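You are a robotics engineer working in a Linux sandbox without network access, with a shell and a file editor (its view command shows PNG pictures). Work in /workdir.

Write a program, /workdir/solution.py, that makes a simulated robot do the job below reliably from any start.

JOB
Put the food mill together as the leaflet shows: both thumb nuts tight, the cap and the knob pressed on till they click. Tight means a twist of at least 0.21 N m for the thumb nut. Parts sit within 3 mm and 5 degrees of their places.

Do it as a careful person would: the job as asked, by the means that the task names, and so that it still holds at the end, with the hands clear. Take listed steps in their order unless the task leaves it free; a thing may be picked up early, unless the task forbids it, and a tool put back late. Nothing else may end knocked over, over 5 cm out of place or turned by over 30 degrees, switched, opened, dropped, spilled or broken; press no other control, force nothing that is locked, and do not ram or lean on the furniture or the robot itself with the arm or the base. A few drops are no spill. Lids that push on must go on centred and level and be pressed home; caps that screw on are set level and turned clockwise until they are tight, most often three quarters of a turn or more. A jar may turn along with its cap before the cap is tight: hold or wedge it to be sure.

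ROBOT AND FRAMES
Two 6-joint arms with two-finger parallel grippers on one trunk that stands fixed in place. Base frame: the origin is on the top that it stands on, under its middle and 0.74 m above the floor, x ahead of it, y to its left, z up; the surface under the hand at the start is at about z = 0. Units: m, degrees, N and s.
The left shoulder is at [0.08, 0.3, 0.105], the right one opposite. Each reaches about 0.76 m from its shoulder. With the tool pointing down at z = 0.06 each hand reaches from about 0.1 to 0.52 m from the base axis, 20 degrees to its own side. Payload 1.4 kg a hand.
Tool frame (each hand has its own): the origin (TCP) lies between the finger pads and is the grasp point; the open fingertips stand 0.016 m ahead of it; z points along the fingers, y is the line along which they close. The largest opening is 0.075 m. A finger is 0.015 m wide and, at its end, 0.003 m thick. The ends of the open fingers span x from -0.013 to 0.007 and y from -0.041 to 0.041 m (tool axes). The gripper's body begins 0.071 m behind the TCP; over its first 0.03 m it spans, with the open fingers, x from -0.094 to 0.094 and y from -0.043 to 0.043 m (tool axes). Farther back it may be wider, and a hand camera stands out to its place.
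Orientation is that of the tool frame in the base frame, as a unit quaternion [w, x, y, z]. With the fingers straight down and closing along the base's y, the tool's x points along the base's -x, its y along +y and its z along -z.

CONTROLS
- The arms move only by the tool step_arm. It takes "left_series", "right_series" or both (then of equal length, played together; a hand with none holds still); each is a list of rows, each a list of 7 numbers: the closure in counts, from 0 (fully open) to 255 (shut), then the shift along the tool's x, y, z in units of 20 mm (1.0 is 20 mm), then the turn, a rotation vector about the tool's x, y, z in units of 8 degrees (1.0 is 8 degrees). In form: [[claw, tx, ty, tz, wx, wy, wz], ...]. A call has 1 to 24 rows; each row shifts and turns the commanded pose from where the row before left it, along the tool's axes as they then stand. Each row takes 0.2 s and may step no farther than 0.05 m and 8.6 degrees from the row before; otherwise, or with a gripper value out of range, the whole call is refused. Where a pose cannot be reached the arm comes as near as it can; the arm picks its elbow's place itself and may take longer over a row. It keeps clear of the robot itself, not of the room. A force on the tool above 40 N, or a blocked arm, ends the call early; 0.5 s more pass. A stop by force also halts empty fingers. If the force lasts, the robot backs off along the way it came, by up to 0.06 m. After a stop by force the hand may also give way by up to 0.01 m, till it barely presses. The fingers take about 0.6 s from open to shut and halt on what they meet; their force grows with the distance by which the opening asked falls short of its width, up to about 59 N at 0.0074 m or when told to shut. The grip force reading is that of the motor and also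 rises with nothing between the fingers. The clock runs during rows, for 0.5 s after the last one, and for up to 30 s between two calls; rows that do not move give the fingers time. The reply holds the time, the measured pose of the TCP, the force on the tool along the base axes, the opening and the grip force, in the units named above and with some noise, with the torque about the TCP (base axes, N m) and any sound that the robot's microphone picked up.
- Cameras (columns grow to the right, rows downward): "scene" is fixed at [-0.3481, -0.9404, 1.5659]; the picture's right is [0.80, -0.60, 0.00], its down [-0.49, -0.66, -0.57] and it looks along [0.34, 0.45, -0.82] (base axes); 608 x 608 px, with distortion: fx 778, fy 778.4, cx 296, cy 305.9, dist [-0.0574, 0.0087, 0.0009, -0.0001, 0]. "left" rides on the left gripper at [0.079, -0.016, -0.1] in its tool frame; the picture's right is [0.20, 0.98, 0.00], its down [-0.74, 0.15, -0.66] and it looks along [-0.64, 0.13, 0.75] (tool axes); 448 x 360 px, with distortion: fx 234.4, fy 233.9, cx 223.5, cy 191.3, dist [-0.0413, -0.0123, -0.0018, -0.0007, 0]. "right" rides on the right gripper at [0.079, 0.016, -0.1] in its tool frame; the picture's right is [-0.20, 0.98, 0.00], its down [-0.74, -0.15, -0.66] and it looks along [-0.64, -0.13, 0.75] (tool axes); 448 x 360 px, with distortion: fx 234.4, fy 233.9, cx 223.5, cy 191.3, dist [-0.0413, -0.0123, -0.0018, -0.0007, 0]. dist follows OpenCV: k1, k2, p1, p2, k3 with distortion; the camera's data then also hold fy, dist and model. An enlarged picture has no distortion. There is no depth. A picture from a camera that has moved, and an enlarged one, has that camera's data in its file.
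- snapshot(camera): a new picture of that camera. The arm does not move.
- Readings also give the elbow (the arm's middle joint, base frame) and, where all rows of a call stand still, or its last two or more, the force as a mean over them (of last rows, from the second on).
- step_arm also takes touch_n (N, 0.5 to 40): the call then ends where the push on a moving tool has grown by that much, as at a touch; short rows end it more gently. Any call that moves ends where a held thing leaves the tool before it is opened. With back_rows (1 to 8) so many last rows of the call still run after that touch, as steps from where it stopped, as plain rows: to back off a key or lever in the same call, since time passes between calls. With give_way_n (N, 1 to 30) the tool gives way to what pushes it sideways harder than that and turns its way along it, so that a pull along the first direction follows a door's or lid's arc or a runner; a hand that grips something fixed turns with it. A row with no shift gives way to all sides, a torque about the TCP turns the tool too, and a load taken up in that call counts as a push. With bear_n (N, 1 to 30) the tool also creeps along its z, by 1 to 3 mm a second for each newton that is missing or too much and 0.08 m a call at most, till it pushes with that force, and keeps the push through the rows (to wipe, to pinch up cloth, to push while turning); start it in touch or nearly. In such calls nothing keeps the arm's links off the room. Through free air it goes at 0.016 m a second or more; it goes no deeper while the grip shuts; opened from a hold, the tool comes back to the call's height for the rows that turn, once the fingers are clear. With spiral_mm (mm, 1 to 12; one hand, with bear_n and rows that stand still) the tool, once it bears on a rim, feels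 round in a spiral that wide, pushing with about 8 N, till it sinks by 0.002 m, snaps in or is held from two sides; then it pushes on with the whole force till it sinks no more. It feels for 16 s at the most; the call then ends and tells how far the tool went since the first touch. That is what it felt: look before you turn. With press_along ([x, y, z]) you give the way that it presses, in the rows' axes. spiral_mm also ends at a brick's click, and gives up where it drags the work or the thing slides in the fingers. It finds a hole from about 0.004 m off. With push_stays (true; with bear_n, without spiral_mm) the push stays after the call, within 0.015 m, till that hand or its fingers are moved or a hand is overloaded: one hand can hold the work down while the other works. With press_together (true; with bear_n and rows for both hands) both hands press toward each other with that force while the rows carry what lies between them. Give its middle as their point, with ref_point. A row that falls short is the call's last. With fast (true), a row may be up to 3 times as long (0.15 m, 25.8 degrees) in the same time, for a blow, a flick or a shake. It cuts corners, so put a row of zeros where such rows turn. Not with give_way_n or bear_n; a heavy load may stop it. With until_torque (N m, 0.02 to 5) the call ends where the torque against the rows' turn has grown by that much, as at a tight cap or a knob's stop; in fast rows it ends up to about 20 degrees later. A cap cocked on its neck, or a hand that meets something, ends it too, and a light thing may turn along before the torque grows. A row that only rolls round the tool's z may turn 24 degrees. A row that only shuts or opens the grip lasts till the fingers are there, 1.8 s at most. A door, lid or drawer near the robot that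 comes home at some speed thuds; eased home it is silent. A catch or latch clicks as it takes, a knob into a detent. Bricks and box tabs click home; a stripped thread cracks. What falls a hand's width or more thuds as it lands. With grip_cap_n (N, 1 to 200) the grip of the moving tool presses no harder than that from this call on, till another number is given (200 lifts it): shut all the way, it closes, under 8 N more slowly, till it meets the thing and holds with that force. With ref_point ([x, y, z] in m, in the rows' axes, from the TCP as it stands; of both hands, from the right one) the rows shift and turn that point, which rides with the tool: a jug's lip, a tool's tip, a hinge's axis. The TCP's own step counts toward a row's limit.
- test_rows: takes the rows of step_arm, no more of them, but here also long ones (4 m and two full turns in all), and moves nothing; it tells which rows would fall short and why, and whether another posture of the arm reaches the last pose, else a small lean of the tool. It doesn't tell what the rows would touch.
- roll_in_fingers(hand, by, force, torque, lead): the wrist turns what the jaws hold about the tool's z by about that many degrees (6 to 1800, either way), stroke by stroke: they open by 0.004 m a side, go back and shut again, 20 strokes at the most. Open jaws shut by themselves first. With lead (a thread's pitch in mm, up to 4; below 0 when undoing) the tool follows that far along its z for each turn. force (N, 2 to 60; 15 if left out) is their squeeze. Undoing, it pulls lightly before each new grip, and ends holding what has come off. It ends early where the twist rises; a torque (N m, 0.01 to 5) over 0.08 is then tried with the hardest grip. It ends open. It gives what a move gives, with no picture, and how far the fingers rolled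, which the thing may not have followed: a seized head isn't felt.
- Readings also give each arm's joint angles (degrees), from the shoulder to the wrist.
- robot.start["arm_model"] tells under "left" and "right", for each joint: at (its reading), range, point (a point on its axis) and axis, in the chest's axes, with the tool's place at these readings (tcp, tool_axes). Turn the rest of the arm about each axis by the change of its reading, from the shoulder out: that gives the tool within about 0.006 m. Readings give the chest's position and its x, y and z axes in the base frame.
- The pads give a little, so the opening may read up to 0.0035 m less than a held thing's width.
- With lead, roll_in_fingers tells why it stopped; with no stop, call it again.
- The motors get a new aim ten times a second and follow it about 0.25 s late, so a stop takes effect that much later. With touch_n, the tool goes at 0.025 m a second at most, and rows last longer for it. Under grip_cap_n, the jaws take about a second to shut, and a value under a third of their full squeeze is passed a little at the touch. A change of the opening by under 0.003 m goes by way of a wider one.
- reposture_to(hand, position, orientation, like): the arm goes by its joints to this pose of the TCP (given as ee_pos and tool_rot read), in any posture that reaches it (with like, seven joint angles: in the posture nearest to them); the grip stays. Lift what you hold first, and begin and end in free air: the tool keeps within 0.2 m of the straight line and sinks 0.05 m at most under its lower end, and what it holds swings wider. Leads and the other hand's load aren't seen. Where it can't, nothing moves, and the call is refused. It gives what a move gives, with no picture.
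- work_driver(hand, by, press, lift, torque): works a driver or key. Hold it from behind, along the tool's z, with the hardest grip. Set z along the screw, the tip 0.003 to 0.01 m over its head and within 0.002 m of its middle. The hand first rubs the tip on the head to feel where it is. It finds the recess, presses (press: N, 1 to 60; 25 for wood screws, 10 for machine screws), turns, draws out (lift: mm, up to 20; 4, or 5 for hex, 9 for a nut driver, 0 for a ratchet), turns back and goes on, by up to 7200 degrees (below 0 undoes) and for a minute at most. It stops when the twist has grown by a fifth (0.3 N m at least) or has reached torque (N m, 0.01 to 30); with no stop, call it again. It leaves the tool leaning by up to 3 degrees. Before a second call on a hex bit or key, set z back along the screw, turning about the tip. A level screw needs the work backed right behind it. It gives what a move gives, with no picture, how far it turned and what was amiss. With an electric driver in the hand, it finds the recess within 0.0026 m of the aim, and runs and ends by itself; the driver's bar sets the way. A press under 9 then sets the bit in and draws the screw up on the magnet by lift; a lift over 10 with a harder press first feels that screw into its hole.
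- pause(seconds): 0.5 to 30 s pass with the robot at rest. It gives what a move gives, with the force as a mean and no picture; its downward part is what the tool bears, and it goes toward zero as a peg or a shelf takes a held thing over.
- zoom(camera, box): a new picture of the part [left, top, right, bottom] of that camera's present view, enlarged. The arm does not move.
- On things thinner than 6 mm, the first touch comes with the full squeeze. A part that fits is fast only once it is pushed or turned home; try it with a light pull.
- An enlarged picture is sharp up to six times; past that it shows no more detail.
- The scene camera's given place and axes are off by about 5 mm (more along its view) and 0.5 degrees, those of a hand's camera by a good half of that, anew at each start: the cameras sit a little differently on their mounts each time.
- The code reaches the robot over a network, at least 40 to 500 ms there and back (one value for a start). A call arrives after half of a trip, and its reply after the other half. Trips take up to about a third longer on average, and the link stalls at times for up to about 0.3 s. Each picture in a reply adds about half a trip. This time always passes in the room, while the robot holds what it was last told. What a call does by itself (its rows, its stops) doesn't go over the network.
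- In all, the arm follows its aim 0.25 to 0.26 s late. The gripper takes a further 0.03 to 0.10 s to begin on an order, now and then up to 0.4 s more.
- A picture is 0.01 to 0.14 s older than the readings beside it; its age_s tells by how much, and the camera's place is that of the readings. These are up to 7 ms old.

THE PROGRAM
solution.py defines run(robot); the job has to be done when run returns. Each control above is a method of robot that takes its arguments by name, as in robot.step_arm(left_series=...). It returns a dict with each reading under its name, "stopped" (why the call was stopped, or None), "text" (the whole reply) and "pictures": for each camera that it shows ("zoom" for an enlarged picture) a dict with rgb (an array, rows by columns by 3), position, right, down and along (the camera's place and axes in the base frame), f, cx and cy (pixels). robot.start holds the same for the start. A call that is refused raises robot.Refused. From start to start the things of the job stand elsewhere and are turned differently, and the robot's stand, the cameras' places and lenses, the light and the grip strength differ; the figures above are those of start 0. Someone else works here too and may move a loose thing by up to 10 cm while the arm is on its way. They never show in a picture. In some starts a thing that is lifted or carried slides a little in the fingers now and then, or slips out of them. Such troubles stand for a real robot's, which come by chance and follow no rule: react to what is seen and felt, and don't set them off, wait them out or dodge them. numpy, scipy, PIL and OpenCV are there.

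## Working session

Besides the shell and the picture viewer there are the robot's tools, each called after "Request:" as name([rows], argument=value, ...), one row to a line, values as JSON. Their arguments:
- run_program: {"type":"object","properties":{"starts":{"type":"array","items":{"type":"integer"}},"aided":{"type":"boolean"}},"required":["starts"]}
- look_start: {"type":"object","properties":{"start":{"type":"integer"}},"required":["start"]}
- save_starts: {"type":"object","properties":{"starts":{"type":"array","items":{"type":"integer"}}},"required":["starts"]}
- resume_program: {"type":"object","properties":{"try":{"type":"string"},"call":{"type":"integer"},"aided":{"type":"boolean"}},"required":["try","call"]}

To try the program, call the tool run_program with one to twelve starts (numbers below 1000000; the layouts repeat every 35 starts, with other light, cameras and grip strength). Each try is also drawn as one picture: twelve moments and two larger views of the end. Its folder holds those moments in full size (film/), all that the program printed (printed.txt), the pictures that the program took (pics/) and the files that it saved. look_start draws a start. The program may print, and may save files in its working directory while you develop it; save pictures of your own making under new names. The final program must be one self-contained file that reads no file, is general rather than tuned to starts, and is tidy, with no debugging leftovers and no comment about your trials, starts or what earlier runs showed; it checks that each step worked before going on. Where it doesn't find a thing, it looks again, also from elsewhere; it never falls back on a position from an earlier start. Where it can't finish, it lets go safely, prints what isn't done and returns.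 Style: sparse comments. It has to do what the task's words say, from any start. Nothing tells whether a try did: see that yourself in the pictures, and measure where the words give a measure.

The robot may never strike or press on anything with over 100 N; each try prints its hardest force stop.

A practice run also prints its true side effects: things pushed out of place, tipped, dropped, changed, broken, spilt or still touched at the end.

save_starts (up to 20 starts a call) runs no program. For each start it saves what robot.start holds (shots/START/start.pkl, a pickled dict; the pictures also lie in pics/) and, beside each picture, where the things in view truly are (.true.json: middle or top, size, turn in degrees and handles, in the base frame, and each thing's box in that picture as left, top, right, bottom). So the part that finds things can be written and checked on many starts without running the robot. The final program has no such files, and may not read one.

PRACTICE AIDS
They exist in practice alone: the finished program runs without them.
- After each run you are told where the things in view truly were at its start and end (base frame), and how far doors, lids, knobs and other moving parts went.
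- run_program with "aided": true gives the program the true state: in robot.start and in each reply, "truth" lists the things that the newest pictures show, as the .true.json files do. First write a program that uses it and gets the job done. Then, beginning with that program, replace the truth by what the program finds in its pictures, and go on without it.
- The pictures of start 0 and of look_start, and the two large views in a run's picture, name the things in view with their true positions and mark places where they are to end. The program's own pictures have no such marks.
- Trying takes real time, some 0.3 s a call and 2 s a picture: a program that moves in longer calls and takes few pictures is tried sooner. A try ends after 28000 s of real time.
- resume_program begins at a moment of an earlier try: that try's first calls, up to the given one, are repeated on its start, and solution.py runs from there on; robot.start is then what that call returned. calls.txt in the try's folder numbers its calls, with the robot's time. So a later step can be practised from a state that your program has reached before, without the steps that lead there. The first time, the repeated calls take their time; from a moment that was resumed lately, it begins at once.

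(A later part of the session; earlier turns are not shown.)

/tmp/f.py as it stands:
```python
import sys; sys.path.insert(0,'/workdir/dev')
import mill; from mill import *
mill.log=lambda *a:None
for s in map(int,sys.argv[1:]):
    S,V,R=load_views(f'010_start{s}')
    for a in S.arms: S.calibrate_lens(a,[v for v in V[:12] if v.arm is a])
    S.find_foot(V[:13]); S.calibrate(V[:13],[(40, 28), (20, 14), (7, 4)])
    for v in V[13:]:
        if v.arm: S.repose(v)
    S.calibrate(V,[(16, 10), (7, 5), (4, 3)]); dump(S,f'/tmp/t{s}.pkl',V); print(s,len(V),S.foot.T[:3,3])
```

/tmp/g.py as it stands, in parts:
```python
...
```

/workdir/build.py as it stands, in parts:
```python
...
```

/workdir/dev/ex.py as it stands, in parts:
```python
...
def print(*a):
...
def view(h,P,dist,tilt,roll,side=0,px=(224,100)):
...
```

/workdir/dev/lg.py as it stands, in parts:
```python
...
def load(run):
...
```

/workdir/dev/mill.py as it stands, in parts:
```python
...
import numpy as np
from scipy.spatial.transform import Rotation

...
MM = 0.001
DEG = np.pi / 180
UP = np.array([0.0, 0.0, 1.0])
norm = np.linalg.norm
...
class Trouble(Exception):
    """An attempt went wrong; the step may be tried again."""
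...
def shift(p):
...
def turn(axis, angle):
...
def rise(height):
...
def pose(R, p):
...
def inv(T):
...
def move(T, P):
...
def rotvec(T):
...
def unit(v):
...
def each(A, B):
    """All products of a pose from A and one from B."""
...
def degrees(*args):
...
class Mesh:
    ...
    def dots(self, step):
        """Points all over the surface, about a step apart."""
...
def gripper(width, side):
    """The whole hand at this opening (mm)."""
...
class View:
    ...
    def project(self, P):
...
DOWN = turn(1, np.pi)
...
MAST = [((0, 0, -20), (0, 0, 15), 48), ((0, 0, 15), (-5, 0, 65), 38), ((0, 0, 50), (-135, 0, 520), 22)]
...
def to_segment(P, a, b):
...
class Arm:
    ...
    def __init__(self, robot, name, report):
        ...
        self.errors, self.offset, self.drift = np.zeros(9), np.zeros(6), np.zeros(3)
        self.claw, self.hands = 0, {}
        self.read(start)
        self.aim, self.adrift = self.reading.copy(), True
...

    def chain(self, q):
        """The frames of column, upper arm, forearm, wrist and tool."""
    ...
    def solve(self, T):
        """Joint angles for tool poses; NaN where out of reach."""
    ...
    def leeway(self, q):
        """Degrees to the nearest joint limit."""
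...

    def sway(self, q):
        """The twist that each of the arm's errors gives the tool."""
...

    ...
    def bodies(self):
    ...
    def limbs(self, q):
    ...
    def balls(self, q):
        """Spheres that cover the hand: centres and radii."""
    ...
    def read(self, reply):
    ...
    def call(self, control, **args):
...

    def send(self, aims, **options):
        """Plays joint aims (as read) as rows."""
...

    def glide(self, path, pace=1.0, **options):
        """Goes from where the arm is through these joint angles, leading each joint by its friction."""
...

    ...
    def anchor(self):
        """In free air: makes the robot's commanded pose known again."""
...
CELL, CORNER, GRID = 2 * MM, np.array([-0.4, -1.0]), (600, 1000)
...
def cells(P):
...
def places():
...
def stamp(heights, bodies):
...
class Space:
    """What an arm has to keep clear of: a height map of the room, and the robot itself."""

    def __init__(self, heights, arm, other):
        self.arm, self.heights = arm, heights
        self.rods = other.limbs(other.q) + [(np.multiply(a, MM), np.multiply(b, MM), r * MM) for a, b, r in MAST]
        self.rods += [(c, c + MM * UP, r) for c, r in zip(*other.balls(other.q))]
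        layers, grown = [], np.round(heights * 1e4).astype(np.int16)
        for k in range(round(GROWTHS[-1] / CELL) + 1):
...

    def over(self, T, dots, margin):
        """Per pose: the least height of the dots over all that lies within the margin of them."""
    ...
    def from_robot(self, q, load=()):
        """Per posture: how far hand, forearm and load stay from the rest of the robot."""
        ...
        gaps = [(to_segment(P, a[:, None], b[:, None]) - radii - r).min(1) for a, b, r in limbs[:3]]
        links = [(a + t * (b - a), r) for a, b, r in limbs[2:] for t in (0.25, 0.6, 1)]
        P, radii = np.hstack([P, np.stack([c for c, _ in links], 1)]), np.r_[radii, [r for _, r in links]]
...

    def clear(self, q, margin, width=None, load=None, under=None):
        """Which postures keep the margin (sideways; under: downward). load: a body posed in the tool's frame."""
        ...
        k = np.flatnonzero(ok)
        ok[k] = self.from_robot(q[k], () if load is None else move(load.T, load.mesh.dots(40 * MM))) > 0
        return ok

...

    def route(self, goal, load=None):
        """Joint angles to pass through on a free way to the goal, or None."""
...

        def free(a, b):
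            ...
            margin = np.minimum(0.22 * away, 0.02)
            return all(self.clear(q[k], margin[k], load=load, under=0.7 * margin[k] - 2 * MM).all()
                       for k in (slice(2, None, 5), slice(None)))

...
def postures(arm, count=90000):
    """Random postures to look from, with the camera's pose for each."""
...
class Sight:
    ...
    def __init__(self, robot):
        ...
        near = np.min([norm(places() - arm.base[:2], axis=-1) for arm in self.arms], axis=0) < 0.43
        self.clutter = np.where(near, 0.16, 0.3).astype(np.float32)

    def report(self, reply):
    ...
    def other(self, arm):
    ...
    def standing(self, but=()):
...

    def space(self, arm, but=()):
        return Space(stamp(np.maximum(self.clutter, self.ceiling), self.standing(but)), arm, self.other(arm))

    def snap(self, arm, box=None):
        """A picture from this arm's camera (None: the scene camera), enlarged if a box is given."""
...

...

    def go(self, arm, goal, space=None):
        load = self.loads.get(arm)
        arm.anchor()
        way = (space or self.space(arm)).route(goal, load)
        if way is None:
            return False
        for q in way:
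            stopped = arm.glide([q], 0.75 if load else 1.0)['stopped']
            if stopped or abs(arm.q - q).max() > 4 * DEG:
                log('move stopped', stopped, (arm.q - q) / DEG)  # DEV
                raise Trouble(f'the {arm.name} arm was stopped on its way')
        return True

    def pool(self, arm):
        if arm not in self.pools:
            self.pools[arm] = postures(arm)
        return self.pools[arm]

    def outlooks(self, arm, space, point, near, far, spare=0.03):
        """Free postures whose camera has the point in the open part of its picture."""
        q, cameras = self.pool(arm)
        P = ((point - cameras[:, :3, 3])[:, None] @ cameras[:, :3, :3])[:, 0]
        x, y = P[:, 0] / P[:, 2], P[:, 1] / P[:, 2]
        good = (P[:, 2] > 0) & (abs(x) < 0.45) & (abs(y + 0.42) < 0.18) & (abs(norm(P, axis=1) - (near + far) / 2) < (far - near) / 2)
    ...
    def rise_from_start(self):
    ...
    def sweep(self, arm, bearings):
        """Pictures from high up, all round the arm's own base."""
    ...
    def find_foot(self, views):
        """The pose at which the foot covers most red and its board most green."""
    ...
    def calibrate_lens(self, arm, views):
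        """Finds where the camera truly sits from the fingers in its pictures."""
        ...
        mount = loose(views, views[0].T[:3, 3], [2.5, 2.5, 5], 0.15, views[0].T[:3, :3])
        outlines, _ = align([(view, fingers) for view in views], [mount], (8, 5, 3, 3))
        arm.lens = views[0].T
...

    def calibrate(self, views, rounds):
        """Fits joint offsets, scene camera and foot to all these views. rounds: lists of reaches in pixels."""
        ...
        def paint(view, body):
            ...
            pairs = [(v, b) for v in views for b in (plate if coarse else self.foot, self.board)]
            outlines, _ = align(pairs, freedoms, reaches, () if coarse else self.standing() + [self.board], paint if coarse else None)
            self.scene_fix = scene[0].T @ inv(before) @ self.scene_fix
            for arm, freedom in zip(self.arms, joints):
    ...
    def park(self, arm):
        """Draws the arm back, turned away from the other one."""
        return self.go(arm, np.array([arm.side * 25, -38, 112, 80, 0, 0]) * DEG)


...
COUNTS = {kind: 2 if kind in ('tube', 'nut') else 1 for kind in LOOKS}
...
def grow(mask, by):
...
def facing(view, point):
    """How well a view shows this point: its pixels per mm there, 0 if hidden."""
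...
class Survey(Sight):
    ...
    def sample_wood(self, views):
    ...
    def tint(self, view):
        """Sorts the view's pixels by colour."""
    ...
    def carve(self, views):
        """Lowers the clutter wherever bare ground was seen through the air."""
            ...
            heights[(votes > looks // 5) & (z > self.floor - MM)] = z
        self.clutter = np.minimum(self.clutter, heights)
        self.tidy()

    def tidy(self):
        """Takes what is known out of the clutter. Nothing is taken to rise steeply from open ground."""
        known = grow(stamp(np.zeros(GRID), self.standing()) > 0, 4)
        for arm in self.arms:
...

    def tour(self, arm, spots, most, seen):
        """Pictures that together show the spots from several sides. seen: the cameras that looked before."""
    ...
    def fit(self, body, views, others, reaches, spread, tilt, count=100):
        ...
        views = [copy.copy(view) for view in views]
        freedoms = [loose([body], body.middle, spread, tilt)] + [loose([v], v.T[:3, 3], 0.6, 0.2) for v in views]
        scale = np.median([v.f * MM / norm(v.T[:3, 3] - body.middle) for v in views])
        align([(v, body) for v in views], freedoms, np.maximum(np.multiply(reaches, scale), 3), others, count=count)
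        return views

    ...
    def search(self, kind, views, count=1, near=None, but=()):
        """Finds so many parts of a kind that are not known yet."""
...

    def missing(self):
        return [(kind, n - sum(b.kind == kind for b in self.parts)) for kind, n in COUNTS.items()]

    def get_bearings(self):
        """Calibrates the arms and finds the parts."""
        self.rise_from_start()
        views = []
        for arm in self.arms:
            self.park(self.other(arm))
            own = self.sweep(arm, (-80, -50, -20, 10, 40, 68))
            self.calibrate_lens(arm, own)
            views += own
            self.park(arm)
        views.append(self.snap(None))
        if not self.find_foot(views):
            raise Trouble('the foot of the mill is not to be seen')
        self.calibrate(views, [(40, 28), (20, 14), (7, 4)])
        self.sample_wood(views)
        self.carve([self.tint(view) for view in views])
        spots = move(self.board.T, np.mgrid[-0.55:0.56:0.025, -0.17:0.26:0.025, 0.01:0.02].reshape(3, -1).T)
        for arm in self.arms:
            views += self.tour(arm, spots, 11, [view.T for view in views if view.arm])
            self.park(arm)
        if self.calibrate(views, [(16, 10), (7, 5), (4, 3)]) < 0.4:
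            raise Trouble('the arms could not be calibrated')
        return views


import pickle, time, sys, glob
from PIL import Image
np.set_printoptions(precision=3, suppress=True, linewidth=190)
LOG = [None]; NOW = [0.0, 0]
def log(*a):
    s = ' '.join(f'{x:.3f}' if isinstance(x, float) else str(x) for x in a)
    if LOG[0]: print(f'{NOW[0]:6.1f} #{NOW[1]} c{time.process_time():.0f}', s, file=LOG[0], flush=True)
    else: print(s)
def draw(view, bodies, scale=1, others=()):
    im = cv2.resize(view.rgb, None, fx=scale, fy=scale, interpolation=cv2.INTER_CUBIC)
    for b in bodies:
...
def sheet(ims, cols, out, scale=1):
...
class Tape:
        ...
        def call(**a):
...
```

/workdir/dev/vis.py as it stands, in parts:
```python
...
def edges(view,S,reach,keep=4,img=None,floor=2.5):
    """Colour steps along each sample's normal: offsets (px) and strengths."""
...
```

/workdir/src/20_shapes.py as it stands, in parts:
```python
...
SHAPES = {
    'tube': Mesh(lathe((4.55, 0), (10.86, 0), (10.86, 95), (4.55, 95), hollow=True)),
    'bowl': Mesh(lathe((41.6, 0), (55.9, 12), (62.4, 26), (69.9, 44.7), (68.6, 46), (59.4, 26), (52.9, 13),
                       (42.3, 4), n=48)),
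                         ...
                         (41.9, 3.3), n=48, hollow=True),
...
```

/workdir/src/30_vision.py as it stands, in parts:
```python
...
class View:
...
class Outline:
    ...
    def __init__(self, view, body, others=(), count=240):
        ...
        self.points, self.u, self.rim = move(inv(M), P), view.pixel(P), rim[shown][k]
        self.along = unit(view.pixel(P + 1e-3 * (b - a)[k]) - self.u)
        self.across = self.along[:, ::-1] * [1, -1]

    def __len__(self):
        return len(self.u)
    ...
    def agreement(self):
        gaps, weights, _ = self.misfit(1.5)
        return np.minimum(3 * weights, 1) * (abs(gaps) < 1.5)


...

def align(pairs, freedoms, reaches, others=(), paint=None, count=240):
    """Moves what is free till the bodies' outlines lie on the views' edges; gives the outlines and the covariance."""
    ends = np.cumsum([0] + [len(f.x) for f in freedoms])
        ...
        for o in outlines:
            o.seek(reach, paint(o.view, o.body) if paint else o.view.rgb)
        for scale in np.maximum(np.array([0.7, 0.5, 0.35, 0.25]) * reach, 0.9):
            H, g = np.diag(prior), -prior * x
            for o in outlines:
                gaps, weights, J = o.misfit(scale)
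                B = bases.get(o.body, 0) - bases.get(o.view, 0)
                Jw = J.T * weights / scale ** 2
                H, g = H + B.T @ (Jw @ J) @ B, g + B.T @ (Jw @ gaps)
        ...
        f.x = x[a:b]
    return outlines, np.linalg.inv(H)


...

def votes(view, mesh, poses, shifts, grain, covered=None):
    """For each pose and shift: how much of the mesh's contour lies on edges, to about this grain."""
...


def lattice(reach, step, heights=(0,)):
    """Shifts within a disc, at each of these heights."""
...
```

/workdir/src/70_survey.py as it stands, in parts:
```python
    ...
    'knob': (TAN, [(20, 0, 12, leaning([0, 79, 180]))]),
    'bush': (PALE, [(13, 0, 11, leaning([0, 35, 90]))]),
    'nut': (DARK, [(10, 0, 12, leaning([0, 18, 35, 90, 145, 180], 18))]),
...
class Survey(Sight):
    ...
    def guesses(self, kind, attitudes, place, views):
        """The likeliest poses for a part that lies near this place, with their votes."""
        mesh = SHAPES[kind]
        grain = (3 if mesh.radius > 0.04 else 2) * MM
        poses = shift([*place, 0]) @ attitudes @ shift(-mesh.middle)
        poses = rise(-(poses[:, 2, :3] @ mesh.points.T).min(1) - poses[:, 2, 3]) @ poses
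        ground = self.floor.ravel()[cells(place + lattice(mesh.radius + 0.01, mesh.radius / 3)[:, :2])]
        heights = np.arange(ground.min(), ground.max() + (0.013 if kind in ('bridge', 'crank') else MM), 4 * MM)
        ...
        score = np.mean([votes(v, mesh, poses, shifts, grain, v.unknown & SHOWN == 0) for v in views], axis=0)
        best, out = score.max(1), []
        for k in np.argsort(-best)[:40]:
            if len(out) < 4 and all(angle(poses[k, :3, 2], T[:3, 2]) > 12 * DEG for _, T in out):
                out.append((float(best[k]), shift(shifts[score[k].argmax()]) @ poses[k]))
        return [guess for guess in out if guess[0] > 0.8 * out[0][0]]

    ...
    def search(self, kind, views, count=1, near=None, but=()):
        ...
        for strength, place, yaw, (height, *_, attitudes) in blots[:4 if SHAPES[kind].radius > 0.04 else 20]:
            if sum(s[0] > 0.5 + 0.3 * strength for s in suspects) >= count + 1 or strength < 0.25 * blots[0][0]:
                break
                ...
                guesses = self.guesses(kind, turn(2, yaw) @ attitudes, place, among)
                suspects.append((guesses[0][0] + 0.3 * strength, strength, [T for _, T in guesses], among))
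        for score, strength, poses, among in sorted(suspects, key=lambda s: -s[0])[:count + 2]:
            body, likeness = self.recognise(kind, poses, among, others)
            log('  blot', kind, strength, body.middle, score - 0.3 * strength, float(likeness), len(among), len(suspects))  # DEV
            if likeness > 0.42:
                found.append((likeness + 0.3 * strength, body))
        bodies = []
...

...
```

```bash
cd /workdir && python3 - <<'E'
p='src/70_survey.py'; s=open(p).read()
s=s.replace("'bush': (PALE, [(13, 0, 11, leaning([0, 35, 90]))]),","'bush': (PALE, [(26, 0, 11, leaning([0])), (14, 0, 12, leaning([35, 90]))]),")
s=s.replace("        best, out = score.max(1), []\n","        best, out = score.max(1) - 0.8 * score.mean(), []\n")
s=s.replace("if guess[0] > 0.8 * out[0][0]]","if guess[0] > 0.7 * out[0][0]]")
s=s.replace("""                suspects.append((guesses[0][0] + 0.3 * strength, strength, [T for _, T in guesses], among))
""","""                mesh = SHAPES[kind]
                around = move(guesses[0][1], mesh.middle) + (mesh.radius + 4 * MM) * turn(2, degrees(0, 360, 15))[:, :3, 0]
                score = (guesses[0][0] + 0.2 * strength) * min(0.3 + bare.ravel()[cells(around)].mean(), 1)
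                suspects.append((score, strength, [T for _, T in guesses], among))
""")
s=s.replace("sum(s[0] > 0.5 + 0.3 * strength for s in suspects) >= count + 1 or","sum(s[0] > 0.42 for s in suspects) >= count + 1 or")
s=s.replace("score - 0.3 * strength, float(likeness)","float(score), float(likeness)")
s=s.replace("found.append((likeness + 0.3 * strength, body))","found.append((likeness + 2 * score, body))")
open(p,'w').write(s)
E
python3 build.py lib; (python3 /tmp/g.py 1 2 4 5 6 & python3 /tmp/g.py 8 15 18 19; wait) | sed -E 's/(bowl|bridge|hopper|tube|crank):[^|]*\| //g'; for s in 1 8 18 6 2; do echo $s; grep -E "bush" /tmp/g$s.txt; done; cat /tmp/g5.txt
```

```text
1378 lines
1 46s sieve:[-2, 0, 1] t1/0 | paddle:[-3, 0, 4] t8/10 | knob:[ 0.2   -0.244  0.038] t1/? | bush:[0, 2, -1] t2/0 | nut:[-2, -2, 2] t10/0 | nut:[-1, -2, 3] t5/0 | cap:[0, -2, 2] t28/0
8 51s sieve:[2, -1, 0] t0/0 | paddle:[2, -3, 1] t1/0 | knob:[-1, -3, 4] t1/0 | bush:[3, -1, -4] t1/0 | nut:[0, -3, 1] t1/0 | nut:[0, -4, 1] t89/90 | cap:[-1, -4, 1] t1/0
2 43s sieve:[5, 1, 0] t0/0 | paddle:[3, 0, -1] t5/5 | knob:[0, -6, 1] t0/0 | bush:[1, 0, 1] t1/0 | nut:[1, -5, 0] t1/0 | nut:[1, -4, 1] t6/0 | cap:[0, -3, -2] t2/0
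15 51s sieve:[1, -1, -1] t1/0 | paddle:[2, -2, 1] t7/9 | knob:[-2, -3, 4] t79/79 | bush:[-2, -3, 3] t92/90 | nut:[-4, -3, 4] t10/0 | nut:[-119, 443, 2] t1/0 | cap:[-2, -3, 2] t179/180
4 51s sieve:[0, -2, 1] t1/0 | paddle:[2, -1, 0] t0/0 | knob:[-1, -3, 2] t1/0 | bush:[0, -3, -1] t1/0 | nut:[-1, -3, 3] t5/0 | nut:[-1, -3, 2] t33/34 | cap:[-2, -4, 3] t1/180
18 49s sieve:[-2, 2, -1] t15/16 | paddle:[0, 0, 2] t0/0 | knob:[-1, -1, 3] t1/0 | bush:[6, 1, 10] t41/90 | nut:[0, -3, -1] t4/0 | nut:[-103, 100, 1] t0/0 | cap:[3, 1, 4] t89/0
5 57s sieve:[-1, -1, 1] t14/14 | paddle:[-1, -2, 0] t7/7 | knob:[2, -1, 1] t1/0 | bush:[0, -3, 2] t89/90 | nut:[1, 0, 1] t0/0 | nut:[1, -3, 0] t20/36 | cap:[1, -3, 0] t1/0
19 57s sieve:[-1, -1, 2] t12/13 | paddle:[-1, -2, 3] t20/20 | knob:[1, -3, 1] t2/0 | bush:[0, -3, 3] t89/90 | nut:[0, -3, 2] t2/0 | nut:[1, -4, 0] t0/0 | cap:[-1, -4, 1] t1/0
6 44s sieve:[-1, 0, 1] t17/19 | paddle:[-2, 0, 2] t0/0 | knob:[0, -3, -1] t2/0 | bush:[-3, -4, -1] t1/0 | nut:[-2, -2, 0] t1/0 | nut:[0, -2, -1] t1/0 | cap:[2, -5, -3] t1/0
1
  blot bush 0.71 [0.122 0.022 0.013] 0.55 0.84 5 20
  blot bush 0.68 [0.12  0.016 0.018] 0.34 0.64 5 20
  blot bush 0.49 [0.517 0.312 0.01 ] 0.22 0.76 4 20
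8
  blot bush 0.48 [ 0.475 -0.38   0.026] 0.42 0.79 5 20
  blot bush 0.61 [ 0.523 -0.39   0.013] 0.26 0.55 5 20
  blot bush 0.43 [0.437 0.083 0.034] 0.24 0.49 3 20
18
  blot bush 0.58 [ 0.5   -0.196  0.021] 0.33 0.64 5 20
  blot bush 0.57 [ 0.509 -0.046  0.019] 0.28 0.53 5 20
  blot bush 0.51 [ 0.488 -0.195  0.027] 0.24 0.44 5 20
6
  blot bush 0.71 [ 0.174 -0.651  0.029] 0.50 0.81 5 20
  blot bush 0.60 [ 0.171 -0.657  0.029] 0.38 0.56 5 20
  blot bush 0.59 [ 0.514 -0.228  0.016] 0.31 0.51 5 20
2
  blot bush 0.64 [ 0.125 -0.242  0.015] 0.40 0.88 5 20
  blot bush 0.61 [ 0.127 -0.247  0.016] 0.33 0.62 5 20
  blot bush 0.65 [ 0.516 -0.108  0.013] 0.31 0.59 5 20
  blot bowl 0.66 [ 0.394 -0.506  0.042] 0.42 0.69 5 4
  blot bowl 0.39 [0.148 0.01  0.037] 0.19 0.34 5 4
  blot bowl 0.39 [ 0.484 -0.173  0.044] 0.15 0.40 5 4
  blot bridge 0.89 [ 0.416 -0.264  0.028] 0.38 0.89 5 2
  blot bridge 0.28 [0.373 0.192 0.034] 0.12 0.29 5 2
  blot hopper 0.49 [0.382 0.022 0.044] 0.36 0.79 5 4
  blot hopper 0.47 [0.326 0.231 0.041] 0.19 0.32 5 4
  blot hopper 0.43 [0.514 0.217 0.042] 0.18 0.50 5 4
  blot sieve 0.81 [0.143 0.017 0.023] 0.57 0.94 5 4
  blot sieve 0.47 [ 0.399 -0.643  0.044] 0.25 0.40 5 4
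  blot sieve 0.46 [ 0.552 -0.359  0.027] 0.12 0.52 5 4
  blot paddle 0.46 [0.196 0.177 0.045] 0.36 0.75 3 4
  blot paddle 0.24 [ 0.212 -0.455  0.063] 0.17 0.18 5 4
  blot paddle 0.21 [ 0.15  -0.549  0.053] 0.17 0.18 5 4
  blot tube 0.71 [ 0.21  -0.45   0.062] 0.53 0.83 5 3
  blot tube 0.69 [ 0.274 -0.447  0.063] 0.41 0.88 5 3
  blot tube 0.55 [ 0.017 -0.093  0.047] 0.19 0.13 1 3
  blot crank 0.80 [ 0.393 -0.64   0.042] 0.42 0.68 5 4
  blot crank 0.59 [ 0.543 -0.459  0.022] 0.25 0.41 5 4
  blot crank 0.66 [ 0.52  -0.364  0.014] 0.25 0.49 5 4
  blot knob 0.79 [ 0.281 -0.543  0.038] 0.54 0.93 5 1
  blot bush 0.87 [ 0.138 -0.529  0.013] 0.48 0.71 5 20
  blot bush 0.73 [ 0.141 -0.527  0.013] 0.27 0.37 5 20
  blot bush 0.65 [ 0.522 -0.385  0.011] 0.26 0.54 5 20
  blot nut 0.79 [ 0.155 -0.568  0.012] 0.37 0.70 5 9
  blot nut 0.55 [ 0.363 -0.376  0.026] 0.36 0.79 5 9
  blot nut 0.32 [ 0.492 -0.468  0.013] 0.25 0.31 5 9
  blot nut 0.24 [ 0.478 -0.705  0.014] 0.23 0.32 5 9
  blot cap 0.87 [ 0.106 -0.508  0.009] 0.56 0.88 5 2
  blot cap 0.30 [0.363 0.162 0.014] 0.16 0.35 5 2
```

```bash
cd /workdir
cp /tmp/f.py dev/off_cal.py; cp /tmp/g.py dev/off_search.py
cat > /tmp/h.py <<'E'
import sys; sys.path.insert(0,'/workdir/dev')
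import mill; from mill import *
ims=[]
for s,kind,r in ((1,'crank',.06),(4,'crank',.06),(4,'bridge',.13)):
    S,V=pickle.load(open(f'/tmp/u{s}.pkl','rb')); b=[b for b in S.parts if b.kind==kind][0]; p=b.middle
    W=sorted(V,key=lambda v:-facing(v,p))[:4]
    for v in W:
        u=v.project(p); k=r*v.f/norm(v.T[:3,3]-p); M=np.array([[160/k,0,160-u[0]*160/k],[0,160/k,120-u[1]*160/k]])
        im=cv2.warpAffine(v.rgb,M,(320,240),flags=cv2.INTER_CUBIC)
        for x in (range(0,61,20) if kind=='crank' else range(-90,91,30)):
            for y in (-22,22):
                w=M@np.r_[v.project(move(b.T,[x*MM,y*MM,-5*MM])),1]; cv2.circle(im,tuple(np.round(w).astype(int)),2,(255,0,255) if x else (255,255,0),-1)
        ims.append(im)
sheet(ims,4,'/tmp/o.png')
E
python3 /tmp/h.py; ls runs/005_start3/pics | wc -l; python3 -c "
import json
d=json.load(open('/workdir/shots/0/pics/000_scene.true.json')); print(d.keys()); print([t for t in d['things'] if 'foot' in t['name'] or 'crank' in t['name']])"
```

```text
160
dict_keys(['time_s', 'things'])
[{'name': 'mill crank', 'centre': [0.393, -0.437, 0.042], 'size': [0.085, 0.024, 0.031], 'yaw': 0.0, 'tilt': 0, 'foot_top_z': [0.026, 0.057], 'box': [409, 371, 442, 399]}, {'name': 'crank knob', 'centre': [0.246, -0.511, 0.021], 'size': [0.03, 0.03, 0.042], 'yaw': 105.0, 'tilt': 0, 'foot_top_z': [0.0, 0.042], 'box': [390, 438, 405, 456]}]
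```

View /tmp/o.png

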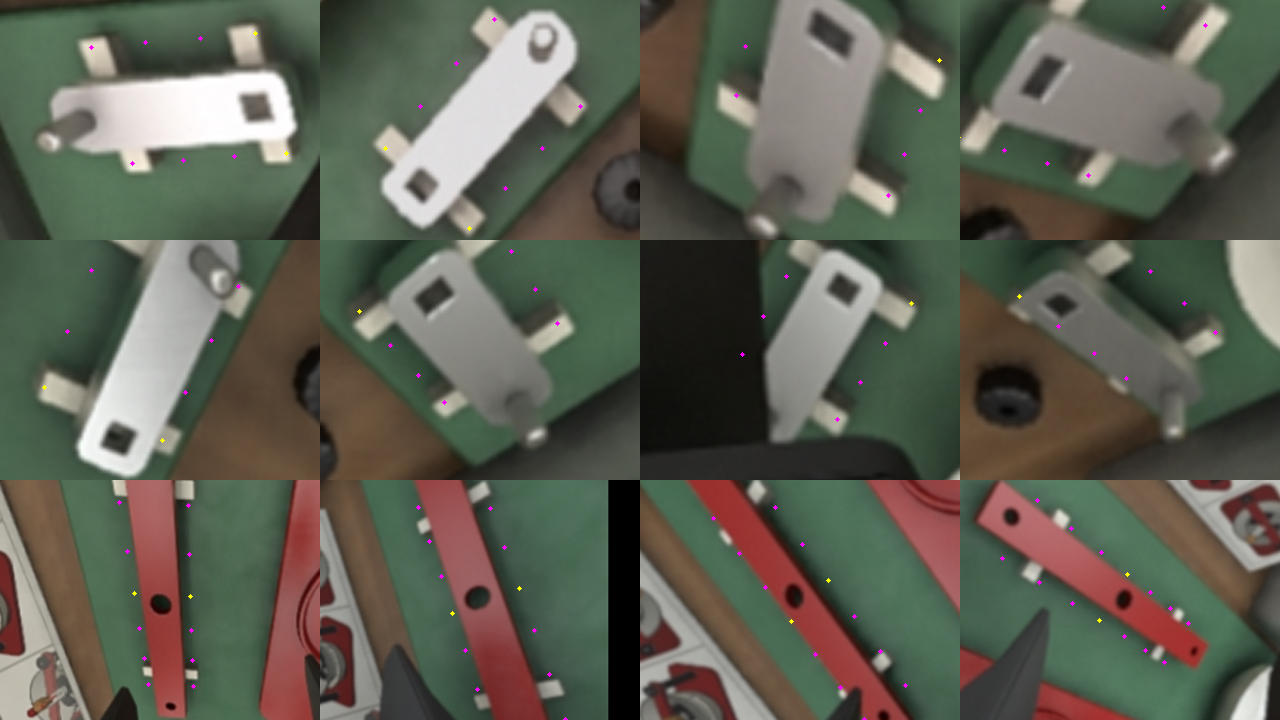

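```bash
cd /workdir && python3 - <<'E'
def sub(p,*pairs):
    s=open(p).read()
    for a,b in pairs:
        assert a in s,(p,a); s=s.replace(a,b)
    open(p,'w').write(s)
def cut(p,a,b,new):
    s=open(p).read(); i=s.index(a); j=s.index(b,i) if b else len(s); open(p,'w').write(s[:i]+new+s[j:])
open('/tmp/ed.py','w').write('''
def sub(p,*pairs):
    p='/workdir/src/'+p; s=open(p).read()
    for a,b in pairs:
        assert a in s,(p,a); s=s.replace(a,b)
    open(p,'w').write(s)
def cut(p,a,b,new):
    p='/workdir/src/'+p; s=open(p).read(); i=s.index(a); j=s.index(b,i) if b else len(s); open(p,'w').write(s[:i]+new+s[j:])
''')
V='src/30_vision.py'
sub(V,("        self.across = self.along[:, ::-1] * [1, -1]\n","        self.across = self.along[:, ::-1] * [1, -1]\n        self.fine = view.f * MM / np.median(P[:, 2]) if len(P) else 1.0      # pixels per mm\n"),
("""        gaps, weights, _ = self.misfit(1.5)
        return np.minimum(3 * weights, 1) * (abs(gaps) < 1.5)""","""        slack = max(1.5, 0.45 * self.fine)
        gaps, weights, _ = self.misfit(slack)
        return np.minimum(3 * weights, 1) * (abs(gaps) < slack)"""),
('''def align(pairs, freedoms, reaches, others=(), paint=None, count=240):
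    """Moves what is free till the bodies' outlines lie on the views' edges; gives the outlines and the covariance."""''',
'''def align(pairs, freedoms, reaches, others=(), paint=None, count=240, pixels=False):
    """Moves what is free till the bodies' outlines lie on the views' edges. reaches: in mm, or in pixels."""'''),
("""            o.seek(reach, paint(o.view, o.body) if paint else o.view.rgb)
        for scale in np.maximum(np.array([0.7, 0.5, 0.35, 0.25]) * reach, 0.9):
""","""            o.reach = reach if pixels else max(reach * o.fine, 3)
            o.seek(o.reach, paint(o.view, o.body) if paint else o.view.rgb)
        for share in (0.7, 0.5, 0.35, 0.25):
"""),
("                gaps, weights, J = o.misfit(scale)\n                B = bases.get(o.body, 0) - bases.get(o.view, 0)\n","                scale = max(share * o.reach, 0.9)\n                gaps, weights, J = o.misfit(scale)\n                B = np.zeros((6, len(x))) + bases.get(o.body, 0) - bases.get(o.view, 0)\n"),
("    return outlines, np.linalg.inv(H)\n","    return outlines\n"))
cut(V,"def votes(","def lattice(",'''def tally(view, P, ways, shifts, grain, covered=None):
    """For each set of edge points (base frame) and each shift: how much of it lies on edges, to about this grain."""
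    middle = P[0].mean(0)
    coarse = int(np.clip(np.round(grain * view.f / norm(view.T[:3, 3] - middle) / 1.3), 1, 8))
    maps = edge_maps(view, coarse)
    if covered is not None:
        maps = np.where(cv2.resize(np.uint8(covered), maps.shape[:0:-1], interpolation=cv2.INTER_NEAREST), np.uint8(50), maps)
    u = view.project(P)
    along = view.project(P + MM * ways) - u
    ways = np.round(np.arctan2(along[..., 0], -along[..., 1]) * 8 / np.pi).astype(np.int32) % 8
    steps = np.round((view.project(middle + shifts) - view.project(middle)) / coarse).astype(np.int32).clip(-99, 99)
    rim = 2 * abs(steps).max() + 2
    maps = np.pad(maps, ((0, 0), (rim, rim), (rim, rim)), constant_values=50)
    _, rows, columns = maps.shape
    u = np.clip(np.round((u + 0.5) / coarse - 0.5) + rim, rim // 2, [columns - rim // 2 - 1, rows - rim // 2 - 1]).astype(np.int32)
    at, steps = (ways * rows + u[..., 1]) * columns + u[..., 0], steps[:, 1] * columns + steps[:, 0]
    total = np.zeros((len(P), len(steps)), np.uint16)
    for point in at.T:
        total += maps.take(point[:, None] + steps)
    return total / np.float32(255 * at.shape[1])


def votes(view, mesh, poses, shifts, grain, covered=None):
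    """The tally for a mesh in each of these poses."""
    sides, which = np.unique(((move(inv(poses), view.T[:3, 3]) - mesh.middle) @ SIDES.T).argmax(1), return_inverse=True)
    P, ways = np.swapaxes([contour(mesh, side) for side in sides], 0, 1)[:, which]
    return tally(view, move(poses, P), move(poses, P + ways) - move(poses, P), shifts, grain, covered)


def support(outlines, motions, shifts, grain):
    """The tally over these outlines, for each motion and shift of their bodies."""
    total = np.zeros((len(motions), len(shifts)))
    for o in outlines:
        if len(o) > 5:
            poses = motions @ o.body.T
            total += len(o) * tally(o.view, move(poses, o.points), o.ways @ np.swapaxes(poses[:, :3, :3], 1, 2), shifts, grain)
    return total / max(sum(map(len, outlines)), 1)


''')
sub(V,("        self.along = unit(view.pixel(P + 1e-3 * (b - a)[k]) - self.u)\n","        self.ways, self.along = unit(b - a)[k] @ M[:3, :3], unit(view.pixel(P + 1e-3 * (b - a)[k]) - self.u)\n"))
S='src/60_sight.py'
sub(S,("outlines, _ = align([(view, fingers) for view in views], [mount], (8, 5, 3, 3))","outlines = align([(view, fingers) for view in views], [mount], (8, 5, 3, 3), pixels=True)"),
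("            outlines, _ = align(pairs, freedoms, reaches, () if coarse else self.standing() + [self.board], paint if coarse else None)\n","            others = () if coarse else self.standing() + [self.board]\n            outlines = align(pairs, freedoms, reaches, others, paint if coarse else None, pixels=True)\n"),
("        self.clutter = np.where(near, 0.16, 0.3).astype(np.float32)\n","        self.clutter = self.unseen = np.where(near, 0.16, 0.3).astype(np.float32)\n        self.vacated = np.zeros(GRID, bool)\n"))
cut(S,"    def space(self","    def snap(",'''    def heights(self, but=()):
        return stamp(np.maximum(self.clutter, self.ceiling), self.standing(but))

    def space(self, arm, but=()):
        return Space(self.heights(but), arm, self.other(arm))

''')
cut(S,"    def go(self","    def pool(",'''    def go(self, arm, goal, space=None):
        """Takes a free way to this posture; False if there is none."""
        load, space = self.loads.get(arm), space or self.space(arm)
        if abs(arm.q - goal).max() < 1.5 * DEG:
            return True
        arm.anchor()
        for shyness in (0.0, 0.015, 0.03):
            way = space.route(goal, load, shyness)
            if way is None:
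                return False
            dense = np.vstack([np.linspace(a, b, 24 // len(way) + 1)[1:] for a, b in zip([arm.q] + way, way)])
            if space.from_robot(dense).min() > 0.045 or arm.allows(dense):
                break
        else:
            return False
        for q in way:
            stopped = arm.glide([q], 0.75 if load else 1.0)['stopped']
            if stopped or abs(arm.q - q).max() > 4 * DEG:
                log('move stopped', stopped, (arm.q - q) / DEG)  # DEV
                raise Trouble(f'the {arm.name} arm was stopped on its way')
        return True

''')
sub(S,("        return self.go(arm, np.array([arm.side * 25, -38, 112, 80, 0, 0]) * DEG)","        return self.go(arm, arm.parked)"))
A='src/40_arm.py'
sub(A,("        self.claw, self.hands = 0, {}\n","        self.claw, self.hands, self.parked = 0, {}, np.array([self.side * 25, -38, 112, 80, 0, 0]) * DEG\n"),
("    def sway(self, q):",'''    def lean(self, T, pivots, most, hinges=None):
        """Joint angles for tool poses that lean outward about the pivots as little as they must, and that lean."""
        axes = np.cross(unit((T[:, :3, 3] - self.base) * [1, 1, 0]), UP)
        if hinges is not None:
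            axes = hinges * np.where((hinges * axes).sum(1) < 0, -1, 1)[:, None]
        q, leans, k = np.full((len(T), 6), np.nan), np.full(len(T), np.inf), np.arange(len(T))
        for lean in np.arange(0, most + 0.1, 2 if len(T) > 60 else 0.5):
            if len(k):
                R = Rotation.from_rotvec(lean * DEG * axes[k]).as_matrix()
                found = self.solve(shift(pivots[k]) @ pose(R, 0 * pivots[k]) @ shift(-pivots[k]) @ T[k])
                good = self.leeway(found) > 0.8
                q[k[good]], leans[k[good]], k = found[good], lean, k[~good]
        return q, leans

    def sway(self, q):'''))
cut(A,"    def send(self","    def glide(",'''    def series(self, aims):
        poses = self.chain(np.vstack([self.aim, aims]))[-1]
        steps = inv(poses[:-1]) @ poses[1:]
        rows = np.c_[steps[:, :3, 3] / 0.02, rotvec(steps) / (8 * DEG)].tolist()
        return {self.name + '_series': [[self.claw, *row] for row in rows]}

    def allows(self, path):
        """Whether the robot's own guard lets the arm through these postures."""
        try:
            return 'short' not in self.robot.test_rows(**self.series(path - self.offset))['text']
        except self.robot.Refused:
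            return True

    def send(self, aims, **options):
        """Plays joint aims (as read) as rows."""
        for first in range(0, len(aims), 24):
            reply = self.call('step_arm', **self.series(aims[first:first + 24]), **options)
            self.aim = aims[first:first + 24][-1]
            if reply['stopped'] or 'bear_n' in options or 'out of reach' in reply['text']:
                self.aim, self.adrift = self.reading.copy(), True
                break
        return reply

''')
P='src/50_space.py'
sub(P,("""    def __init__(self, heights, arm, other):
        self.arm, self.heights = arm, heights
        self.rods = other.limbs(other.q) + [(np.multiply(a, MM), np.multiply(b, MM), r * MM) for a, b, r in MAST]
        self.rods += [(c, c + MM * UP, r) for c, r in zip(*other.balls(other.q))]
""","""    def __init__(self, heights, arm, other, posture=None):
        self.arm, self.heights, posture = arm, heights, other.q if posture is None else posture
        self.rods = [(a, b, r + 0.025) for a, b, r in other.limbs(posture)]
        self.rods += [(c, c + MM * UP, r + 0.025) for c, r in zip(*other.balls(posture))]
        self.rods += [(np.multiply(a, MM), np.multiply(b, MM), r * MM) for a, b, r in MAST]
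        self.plate = arm.base * [1, 1, 0] + [[0, -0.08, -0.012], [0, 0.08, -0.012]]
"""),
("        links = [(a + t","        gaps.append((to_segment(P, *self.plate) - radii - 0.04).min(1))\n        links = [(a + t"),
("def clear(self, q, margin, width=None, load=None, under=None):","def clear(self, q, margin, width=None, load=None, under=None, shyness=0.0):"),
("load.mesh.dots(40 * MM))) > 0\n","load.mesh.dots(40 * MM))) > np.minimum(shyness, 2 * margin[k])\n"),
("def route(self, goal, load=None):","def route(self, goal, load=None, shyness=0.0):"),
("under=0.7 * margin[k] - 2 * MM).all()","under=0.7 * margin[k] - 2 * MM, shyness=shyness).all()"))
U='src/70_survey.py'
sub(U,("        self.clutter = np.minimum(self.clutter, heights)\n","        self.unseen = np.minimum(self.unseen, heights)\n"),
("""        freedoms = [loose([body], body.middle, spread, tilt)] + [loose([v], v.T[:3, 3], 0.6, 0.2) for v in views]
        scale = np.median([v.f * MM / norm(v.T[:3, 3] - body.middle) for v in views])
        align([(v, body) for v in views], freedoms, np.maximum(np.multiply(reaches, scale), 3), others, count=count)
""","""        freedoms = [loose([body], body.middle, spread, tilt)] + [loose([v], v.T[:3, 3], 0.6, 0.2) for v in views]
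        align([(v, body) for v in views], freedoms, reaches, others, count=count)
"""))
cut(U,"        known = grow(stamp(","    def tour(",'''        known = self.vacated | grow(stamp(np.zeros(GRID), self.standing()) > 0, 4)
        for arm in self.arms:
            known |= norm(places() - arm.base[:2], axis=-1) < 0.075
        clutter = cv2.morphologyEx(self.unseen * ~known, cv2.MORPH_OPEN, np.ones((3, 3)))
        inland = cv2.distanceTransform(np.uint8(clutter > self.floor + MM), cv2.DIST_L2, 5) * CELL
        self.clutter = np.minimum(clutter, 0.065 + 2 * inland).clip(self.floor).astype(np.float32)

''')
cut(U,"    def missing(self",None,'''    def missing(self):
        held = self.parts + list(self.loads.values())
        return [(kind, n) for kind in COUNTS for n in [COUNTS[kind] - sum(b.kind == kind for b in held)] if n]

    def spots(self):
        return move(self.board.T, np.mgrid[-0.55:0.56:0.025, -0.17:0.26:0.025, 0.01:0.02].reshape(3, -1).T)

    def take_stock(self, views, near=None):
        self.carve([self.tint(view) for view in views])
        for kind, count in self.missing():
            self.parts += self.search(kind, views, count, near)
        self.tidy()

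    def get_bearings(self):
        """Calibrates the arms and finds the parts."""
        self.rise_from_start()
        views = []
        for arm in self.arms:
            self.park(self.other(arm))
            own = self.sweep(arm, (-80, -50, -20, 10, 40, 68))
            self.calibrate_lens(arm, own)
            views += own
            self.park(arm)
        views.append(self.snap(None))
        if not self.find_foot(views):
            raise Trouble('the foot of the mill is not to be seen')
        self.calibrate(views, [(40, 28), (20, 14), (7, 4)])
        self.sample_wood(views)
        self.carve([self.tint(view) for view in views])
        for arm in self.arms:
            views += self.tour(arm, self.spots(), 11, [view.T for view in views if view.arm])
            self.park(arm)
        if self.calibrate(views, [(16, 10), (7, 5), (4, 3)]) < 0.4:
            raise Trouble('the arms could not be calibrated')
        self.unseen = np.maximum(self.unseen, np.float32(0.16))
        self.take_stock(views)
        self.ceiling = 0.0
''')
E
cat > src/80_grips.py <<'E'


# ---------------------------------------------------------------- ways to hold the parts

class Grip:
    """width, opening: in mm. grasps: tool poses in the part's frame. turns: the part's symmetries."""

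    def __init__(self, kind, width, opening, turns, frames, pitches, aheads, steep=90):
        self.width, self.opening, self.turns = width * MM, opening * MM, turns
        pitch, ahead = (np.tile(a.ravel(), len(frames)) for a in np.meshgrid(pitches, aheads))
        grasps = np.repeat(frames, len(pitch) // len(frames), 0) @ DOWN @ turn(1, pitch * DEG) @ rise(-ahead * MM)
        hand, near = gripper(opening, 1).dots(9 * MM), cKDTree(SHAPES[kind].dots(4 * MM))
        free = near.query(move(grasps, hand), distance_upper_bound=0.01)[0].min(1) > 2 * MM
        self.grasps, pitch = grasps[free], abs(pitch[free])
        self.costs = np.minimum(pitch, 180 - pitch) / 40 + (ahead[free] - min(aheads)) / 8
        self.seat_costs = np.where(pitch <= steep, 2 * pitch / steep, np.inf)


def axial(*heights):
    return rise(np.multiply(heights, MM))


def on_rim(radius, height, slope, bearings):
    at = shift([0, radius * MM, height * MM]) @ turn(0, -slope * DEG)
    return each(turn(2, bearings), each(at, turn(2, degrees(0, 360, 180))) @ shift([-3 * MM, 0, 0]))


def along(xs, height):
    return each(shift([[x * MM, 0, height * MM] for x in xs]), turn(2, degrees(0, 360, 180)))


def reversible(length):
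    return np.vstack([ROUND, each(rise(length * MM) @ turn(0, np.pi), ROUND)])


ROUND, HALVES, QUARTERS = (turn(2, degrees(0, 360, step)) for step in (15, 180, 90))
ALL_WAYS = np.r_[-180:180:7.5]
GRIPS = {kind: Grip(kind, *rest) for kind, *rest in [
    ('tube', 21.7, 38, reversible(95), axial(62, 76), np.r_[-90:91:7.5], [4]),
    ('bowl', 2.5, 26, ROUND, on_rim(65.3, 36.5, 21.5, 0), np.r_[-40:41:8], [8]),
    ('hopper', 2.5, 26, HALVES, on_rim(74.2, 50.2, 32.5, degrees(-45, 46, 15)), np.r_[-40:41:8], [8]),
    ('sieve', 12.2, 28, ROUND, axial(11), np.r_[-45:46:7.5], [9.5, 12]),
    ('paddle', 12.8, 28, QUARTERS, each(axial(46, 55), ROUND[:6]), np.r_[-75:76:7.5], [4]),
    ('bush', 23.8, 38, reversible(27), axial(15), np.r_[-90:91:7.5], [4, 7, 10]),
    ('bridge', 27.7, 44, HALVES, along([0, -25, 25], 5), np.r_[-35:36:5], [5, 8, 12]),
    ('nut', 29.8, 44, ROUND, axial(11), np.r_[ALL_WAYS, -4, 4, -11, 11], [7, 9.5, 12], 11),
    ('crank', 24.2, 38, ROUND[:1], along([28], 5.5), np.r_[-35:36:5], [6, 9, 12]),
    ('knob', 29.8, 44, ROUND, axial(27), ALL_WAYS, [4, 8], 53),
    ('cap', 21.8, 36, ROUND, axial(8), ALL_WAYS, [8, 10, 12.5], 53)]}


def holds(part):
    """The part's equivalent poses."""
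    T = part.T
    if len(GRIPS[part.kind].turns) > 4 and abs(T[2, 2]) < 0.99:
        T = T @ turn(2, np.arctan2(T[2, 1], T[2, 0]))
    return each(T, GRIPS[part.kind].turns)


def rate(space, kind, poses, travel=0.03, most_lean=0):
    """Per pose of a part and grasp: how awkward it is to hold it there and raise it; inf where that cannot be done."""
    arm, grip = space.arm, GRIPS[kind]
    tools, pivots = each(poses, grip.grasps), np.repeat(poses, len(grip.grasps), 0)
    q, costs = arm.solve(tools), np.zeros(len(tools))
    k = np.flatnonzero((arm.leeway(q) > 1) & (tools[:, 2, 2] < -0.4))
    hand = arm.hand(grip.opening).dots(9 * MM)
    k = k[space.over(tools[k], hand, 2 * MM) > MM]
    hinges = pivots[:, :3, 0] if kind == 'bridge' else None
    for stop, most, weight in ((rise(travel + 3 * MM) @ tools, most_lean, 0.5), (tools @ rise(-0.02), 12, 0),
                               (tools @ rise(-0.045), 20, 0)):
        about = pivots[k, :3, 3] + travel * UP if weight else stop[k, :3, 3]
        there, leans = arm.lean(stop[k], about, most, hinges[k] if weight and kind == 'bridge' else None)
        ok = np.isfinite(leans)
        ok[ok] = space.clear(there[ok], 2 * MM, grip.opening, under=MM)
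        k = k[ok]
        costs[k] += weight * leans[ok] + 2 / (2 + arm.leeway(there[ok]))
    gaps = space.from_robot(q[k])
    k, gaps = k[gaps > 0], gaps[gaps > 0]
    costs[k] += 8 / (2 + arm.leeway(q[k])) + 60 * np.maximum(0.04 - gaps, 0) + abs(q[k, 4:]) @ [0.8, 0.3]
    for margin, penalty in ((4, 1.5), (6, 0.8), (10, 0.4)):
        costs[k] += penalty * (space.over(tools[k], hand, margin * MM) < MM)
    out = np.full(len(tools), np.inf)
    out[k] = costs[k]
    return out.reshape(len(poses), -1)
E
sed -i 's/^from scipy.spatial.transform import Rotation/from scipy.spatial import cKDTree\nfrom scipy.spatial.transform import Rotation/' src/10_geo.py
python3 build.py lib; time python3 -c "
import sys; sys.path.insert(0,'/workdir/dev')
from mill import *
print({k:len(g.grasps) for k,g in GRIPS.items()})"
(python3 /tmp/f.py 1 2 4 5 6 & python3 /tmp/f.py 8 15 18 19; wait) >/dev/null;  (python3 /tmp/g.py 1 2 4 5 6 & python3 /tmp/g.py 8 15 18 19; wait) | sed -E 's/(bowl|bridge|hopper|tube|crank):[^|]*\| //g' | cut -c1-200 | grep -c MISS
```

```text
1532 lines
{'tube': 50, 'bowl': 20, 'hopper': 149, 'sieve': 21, 'paddle': 249, 'bush': 75, 'bridge': 261, 'nut': 156, 'crank': 90, 'knob': 96, 'cap': 144}
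0
real	0m1.726s
user	0m1.609s
sys	0m0.116s
```

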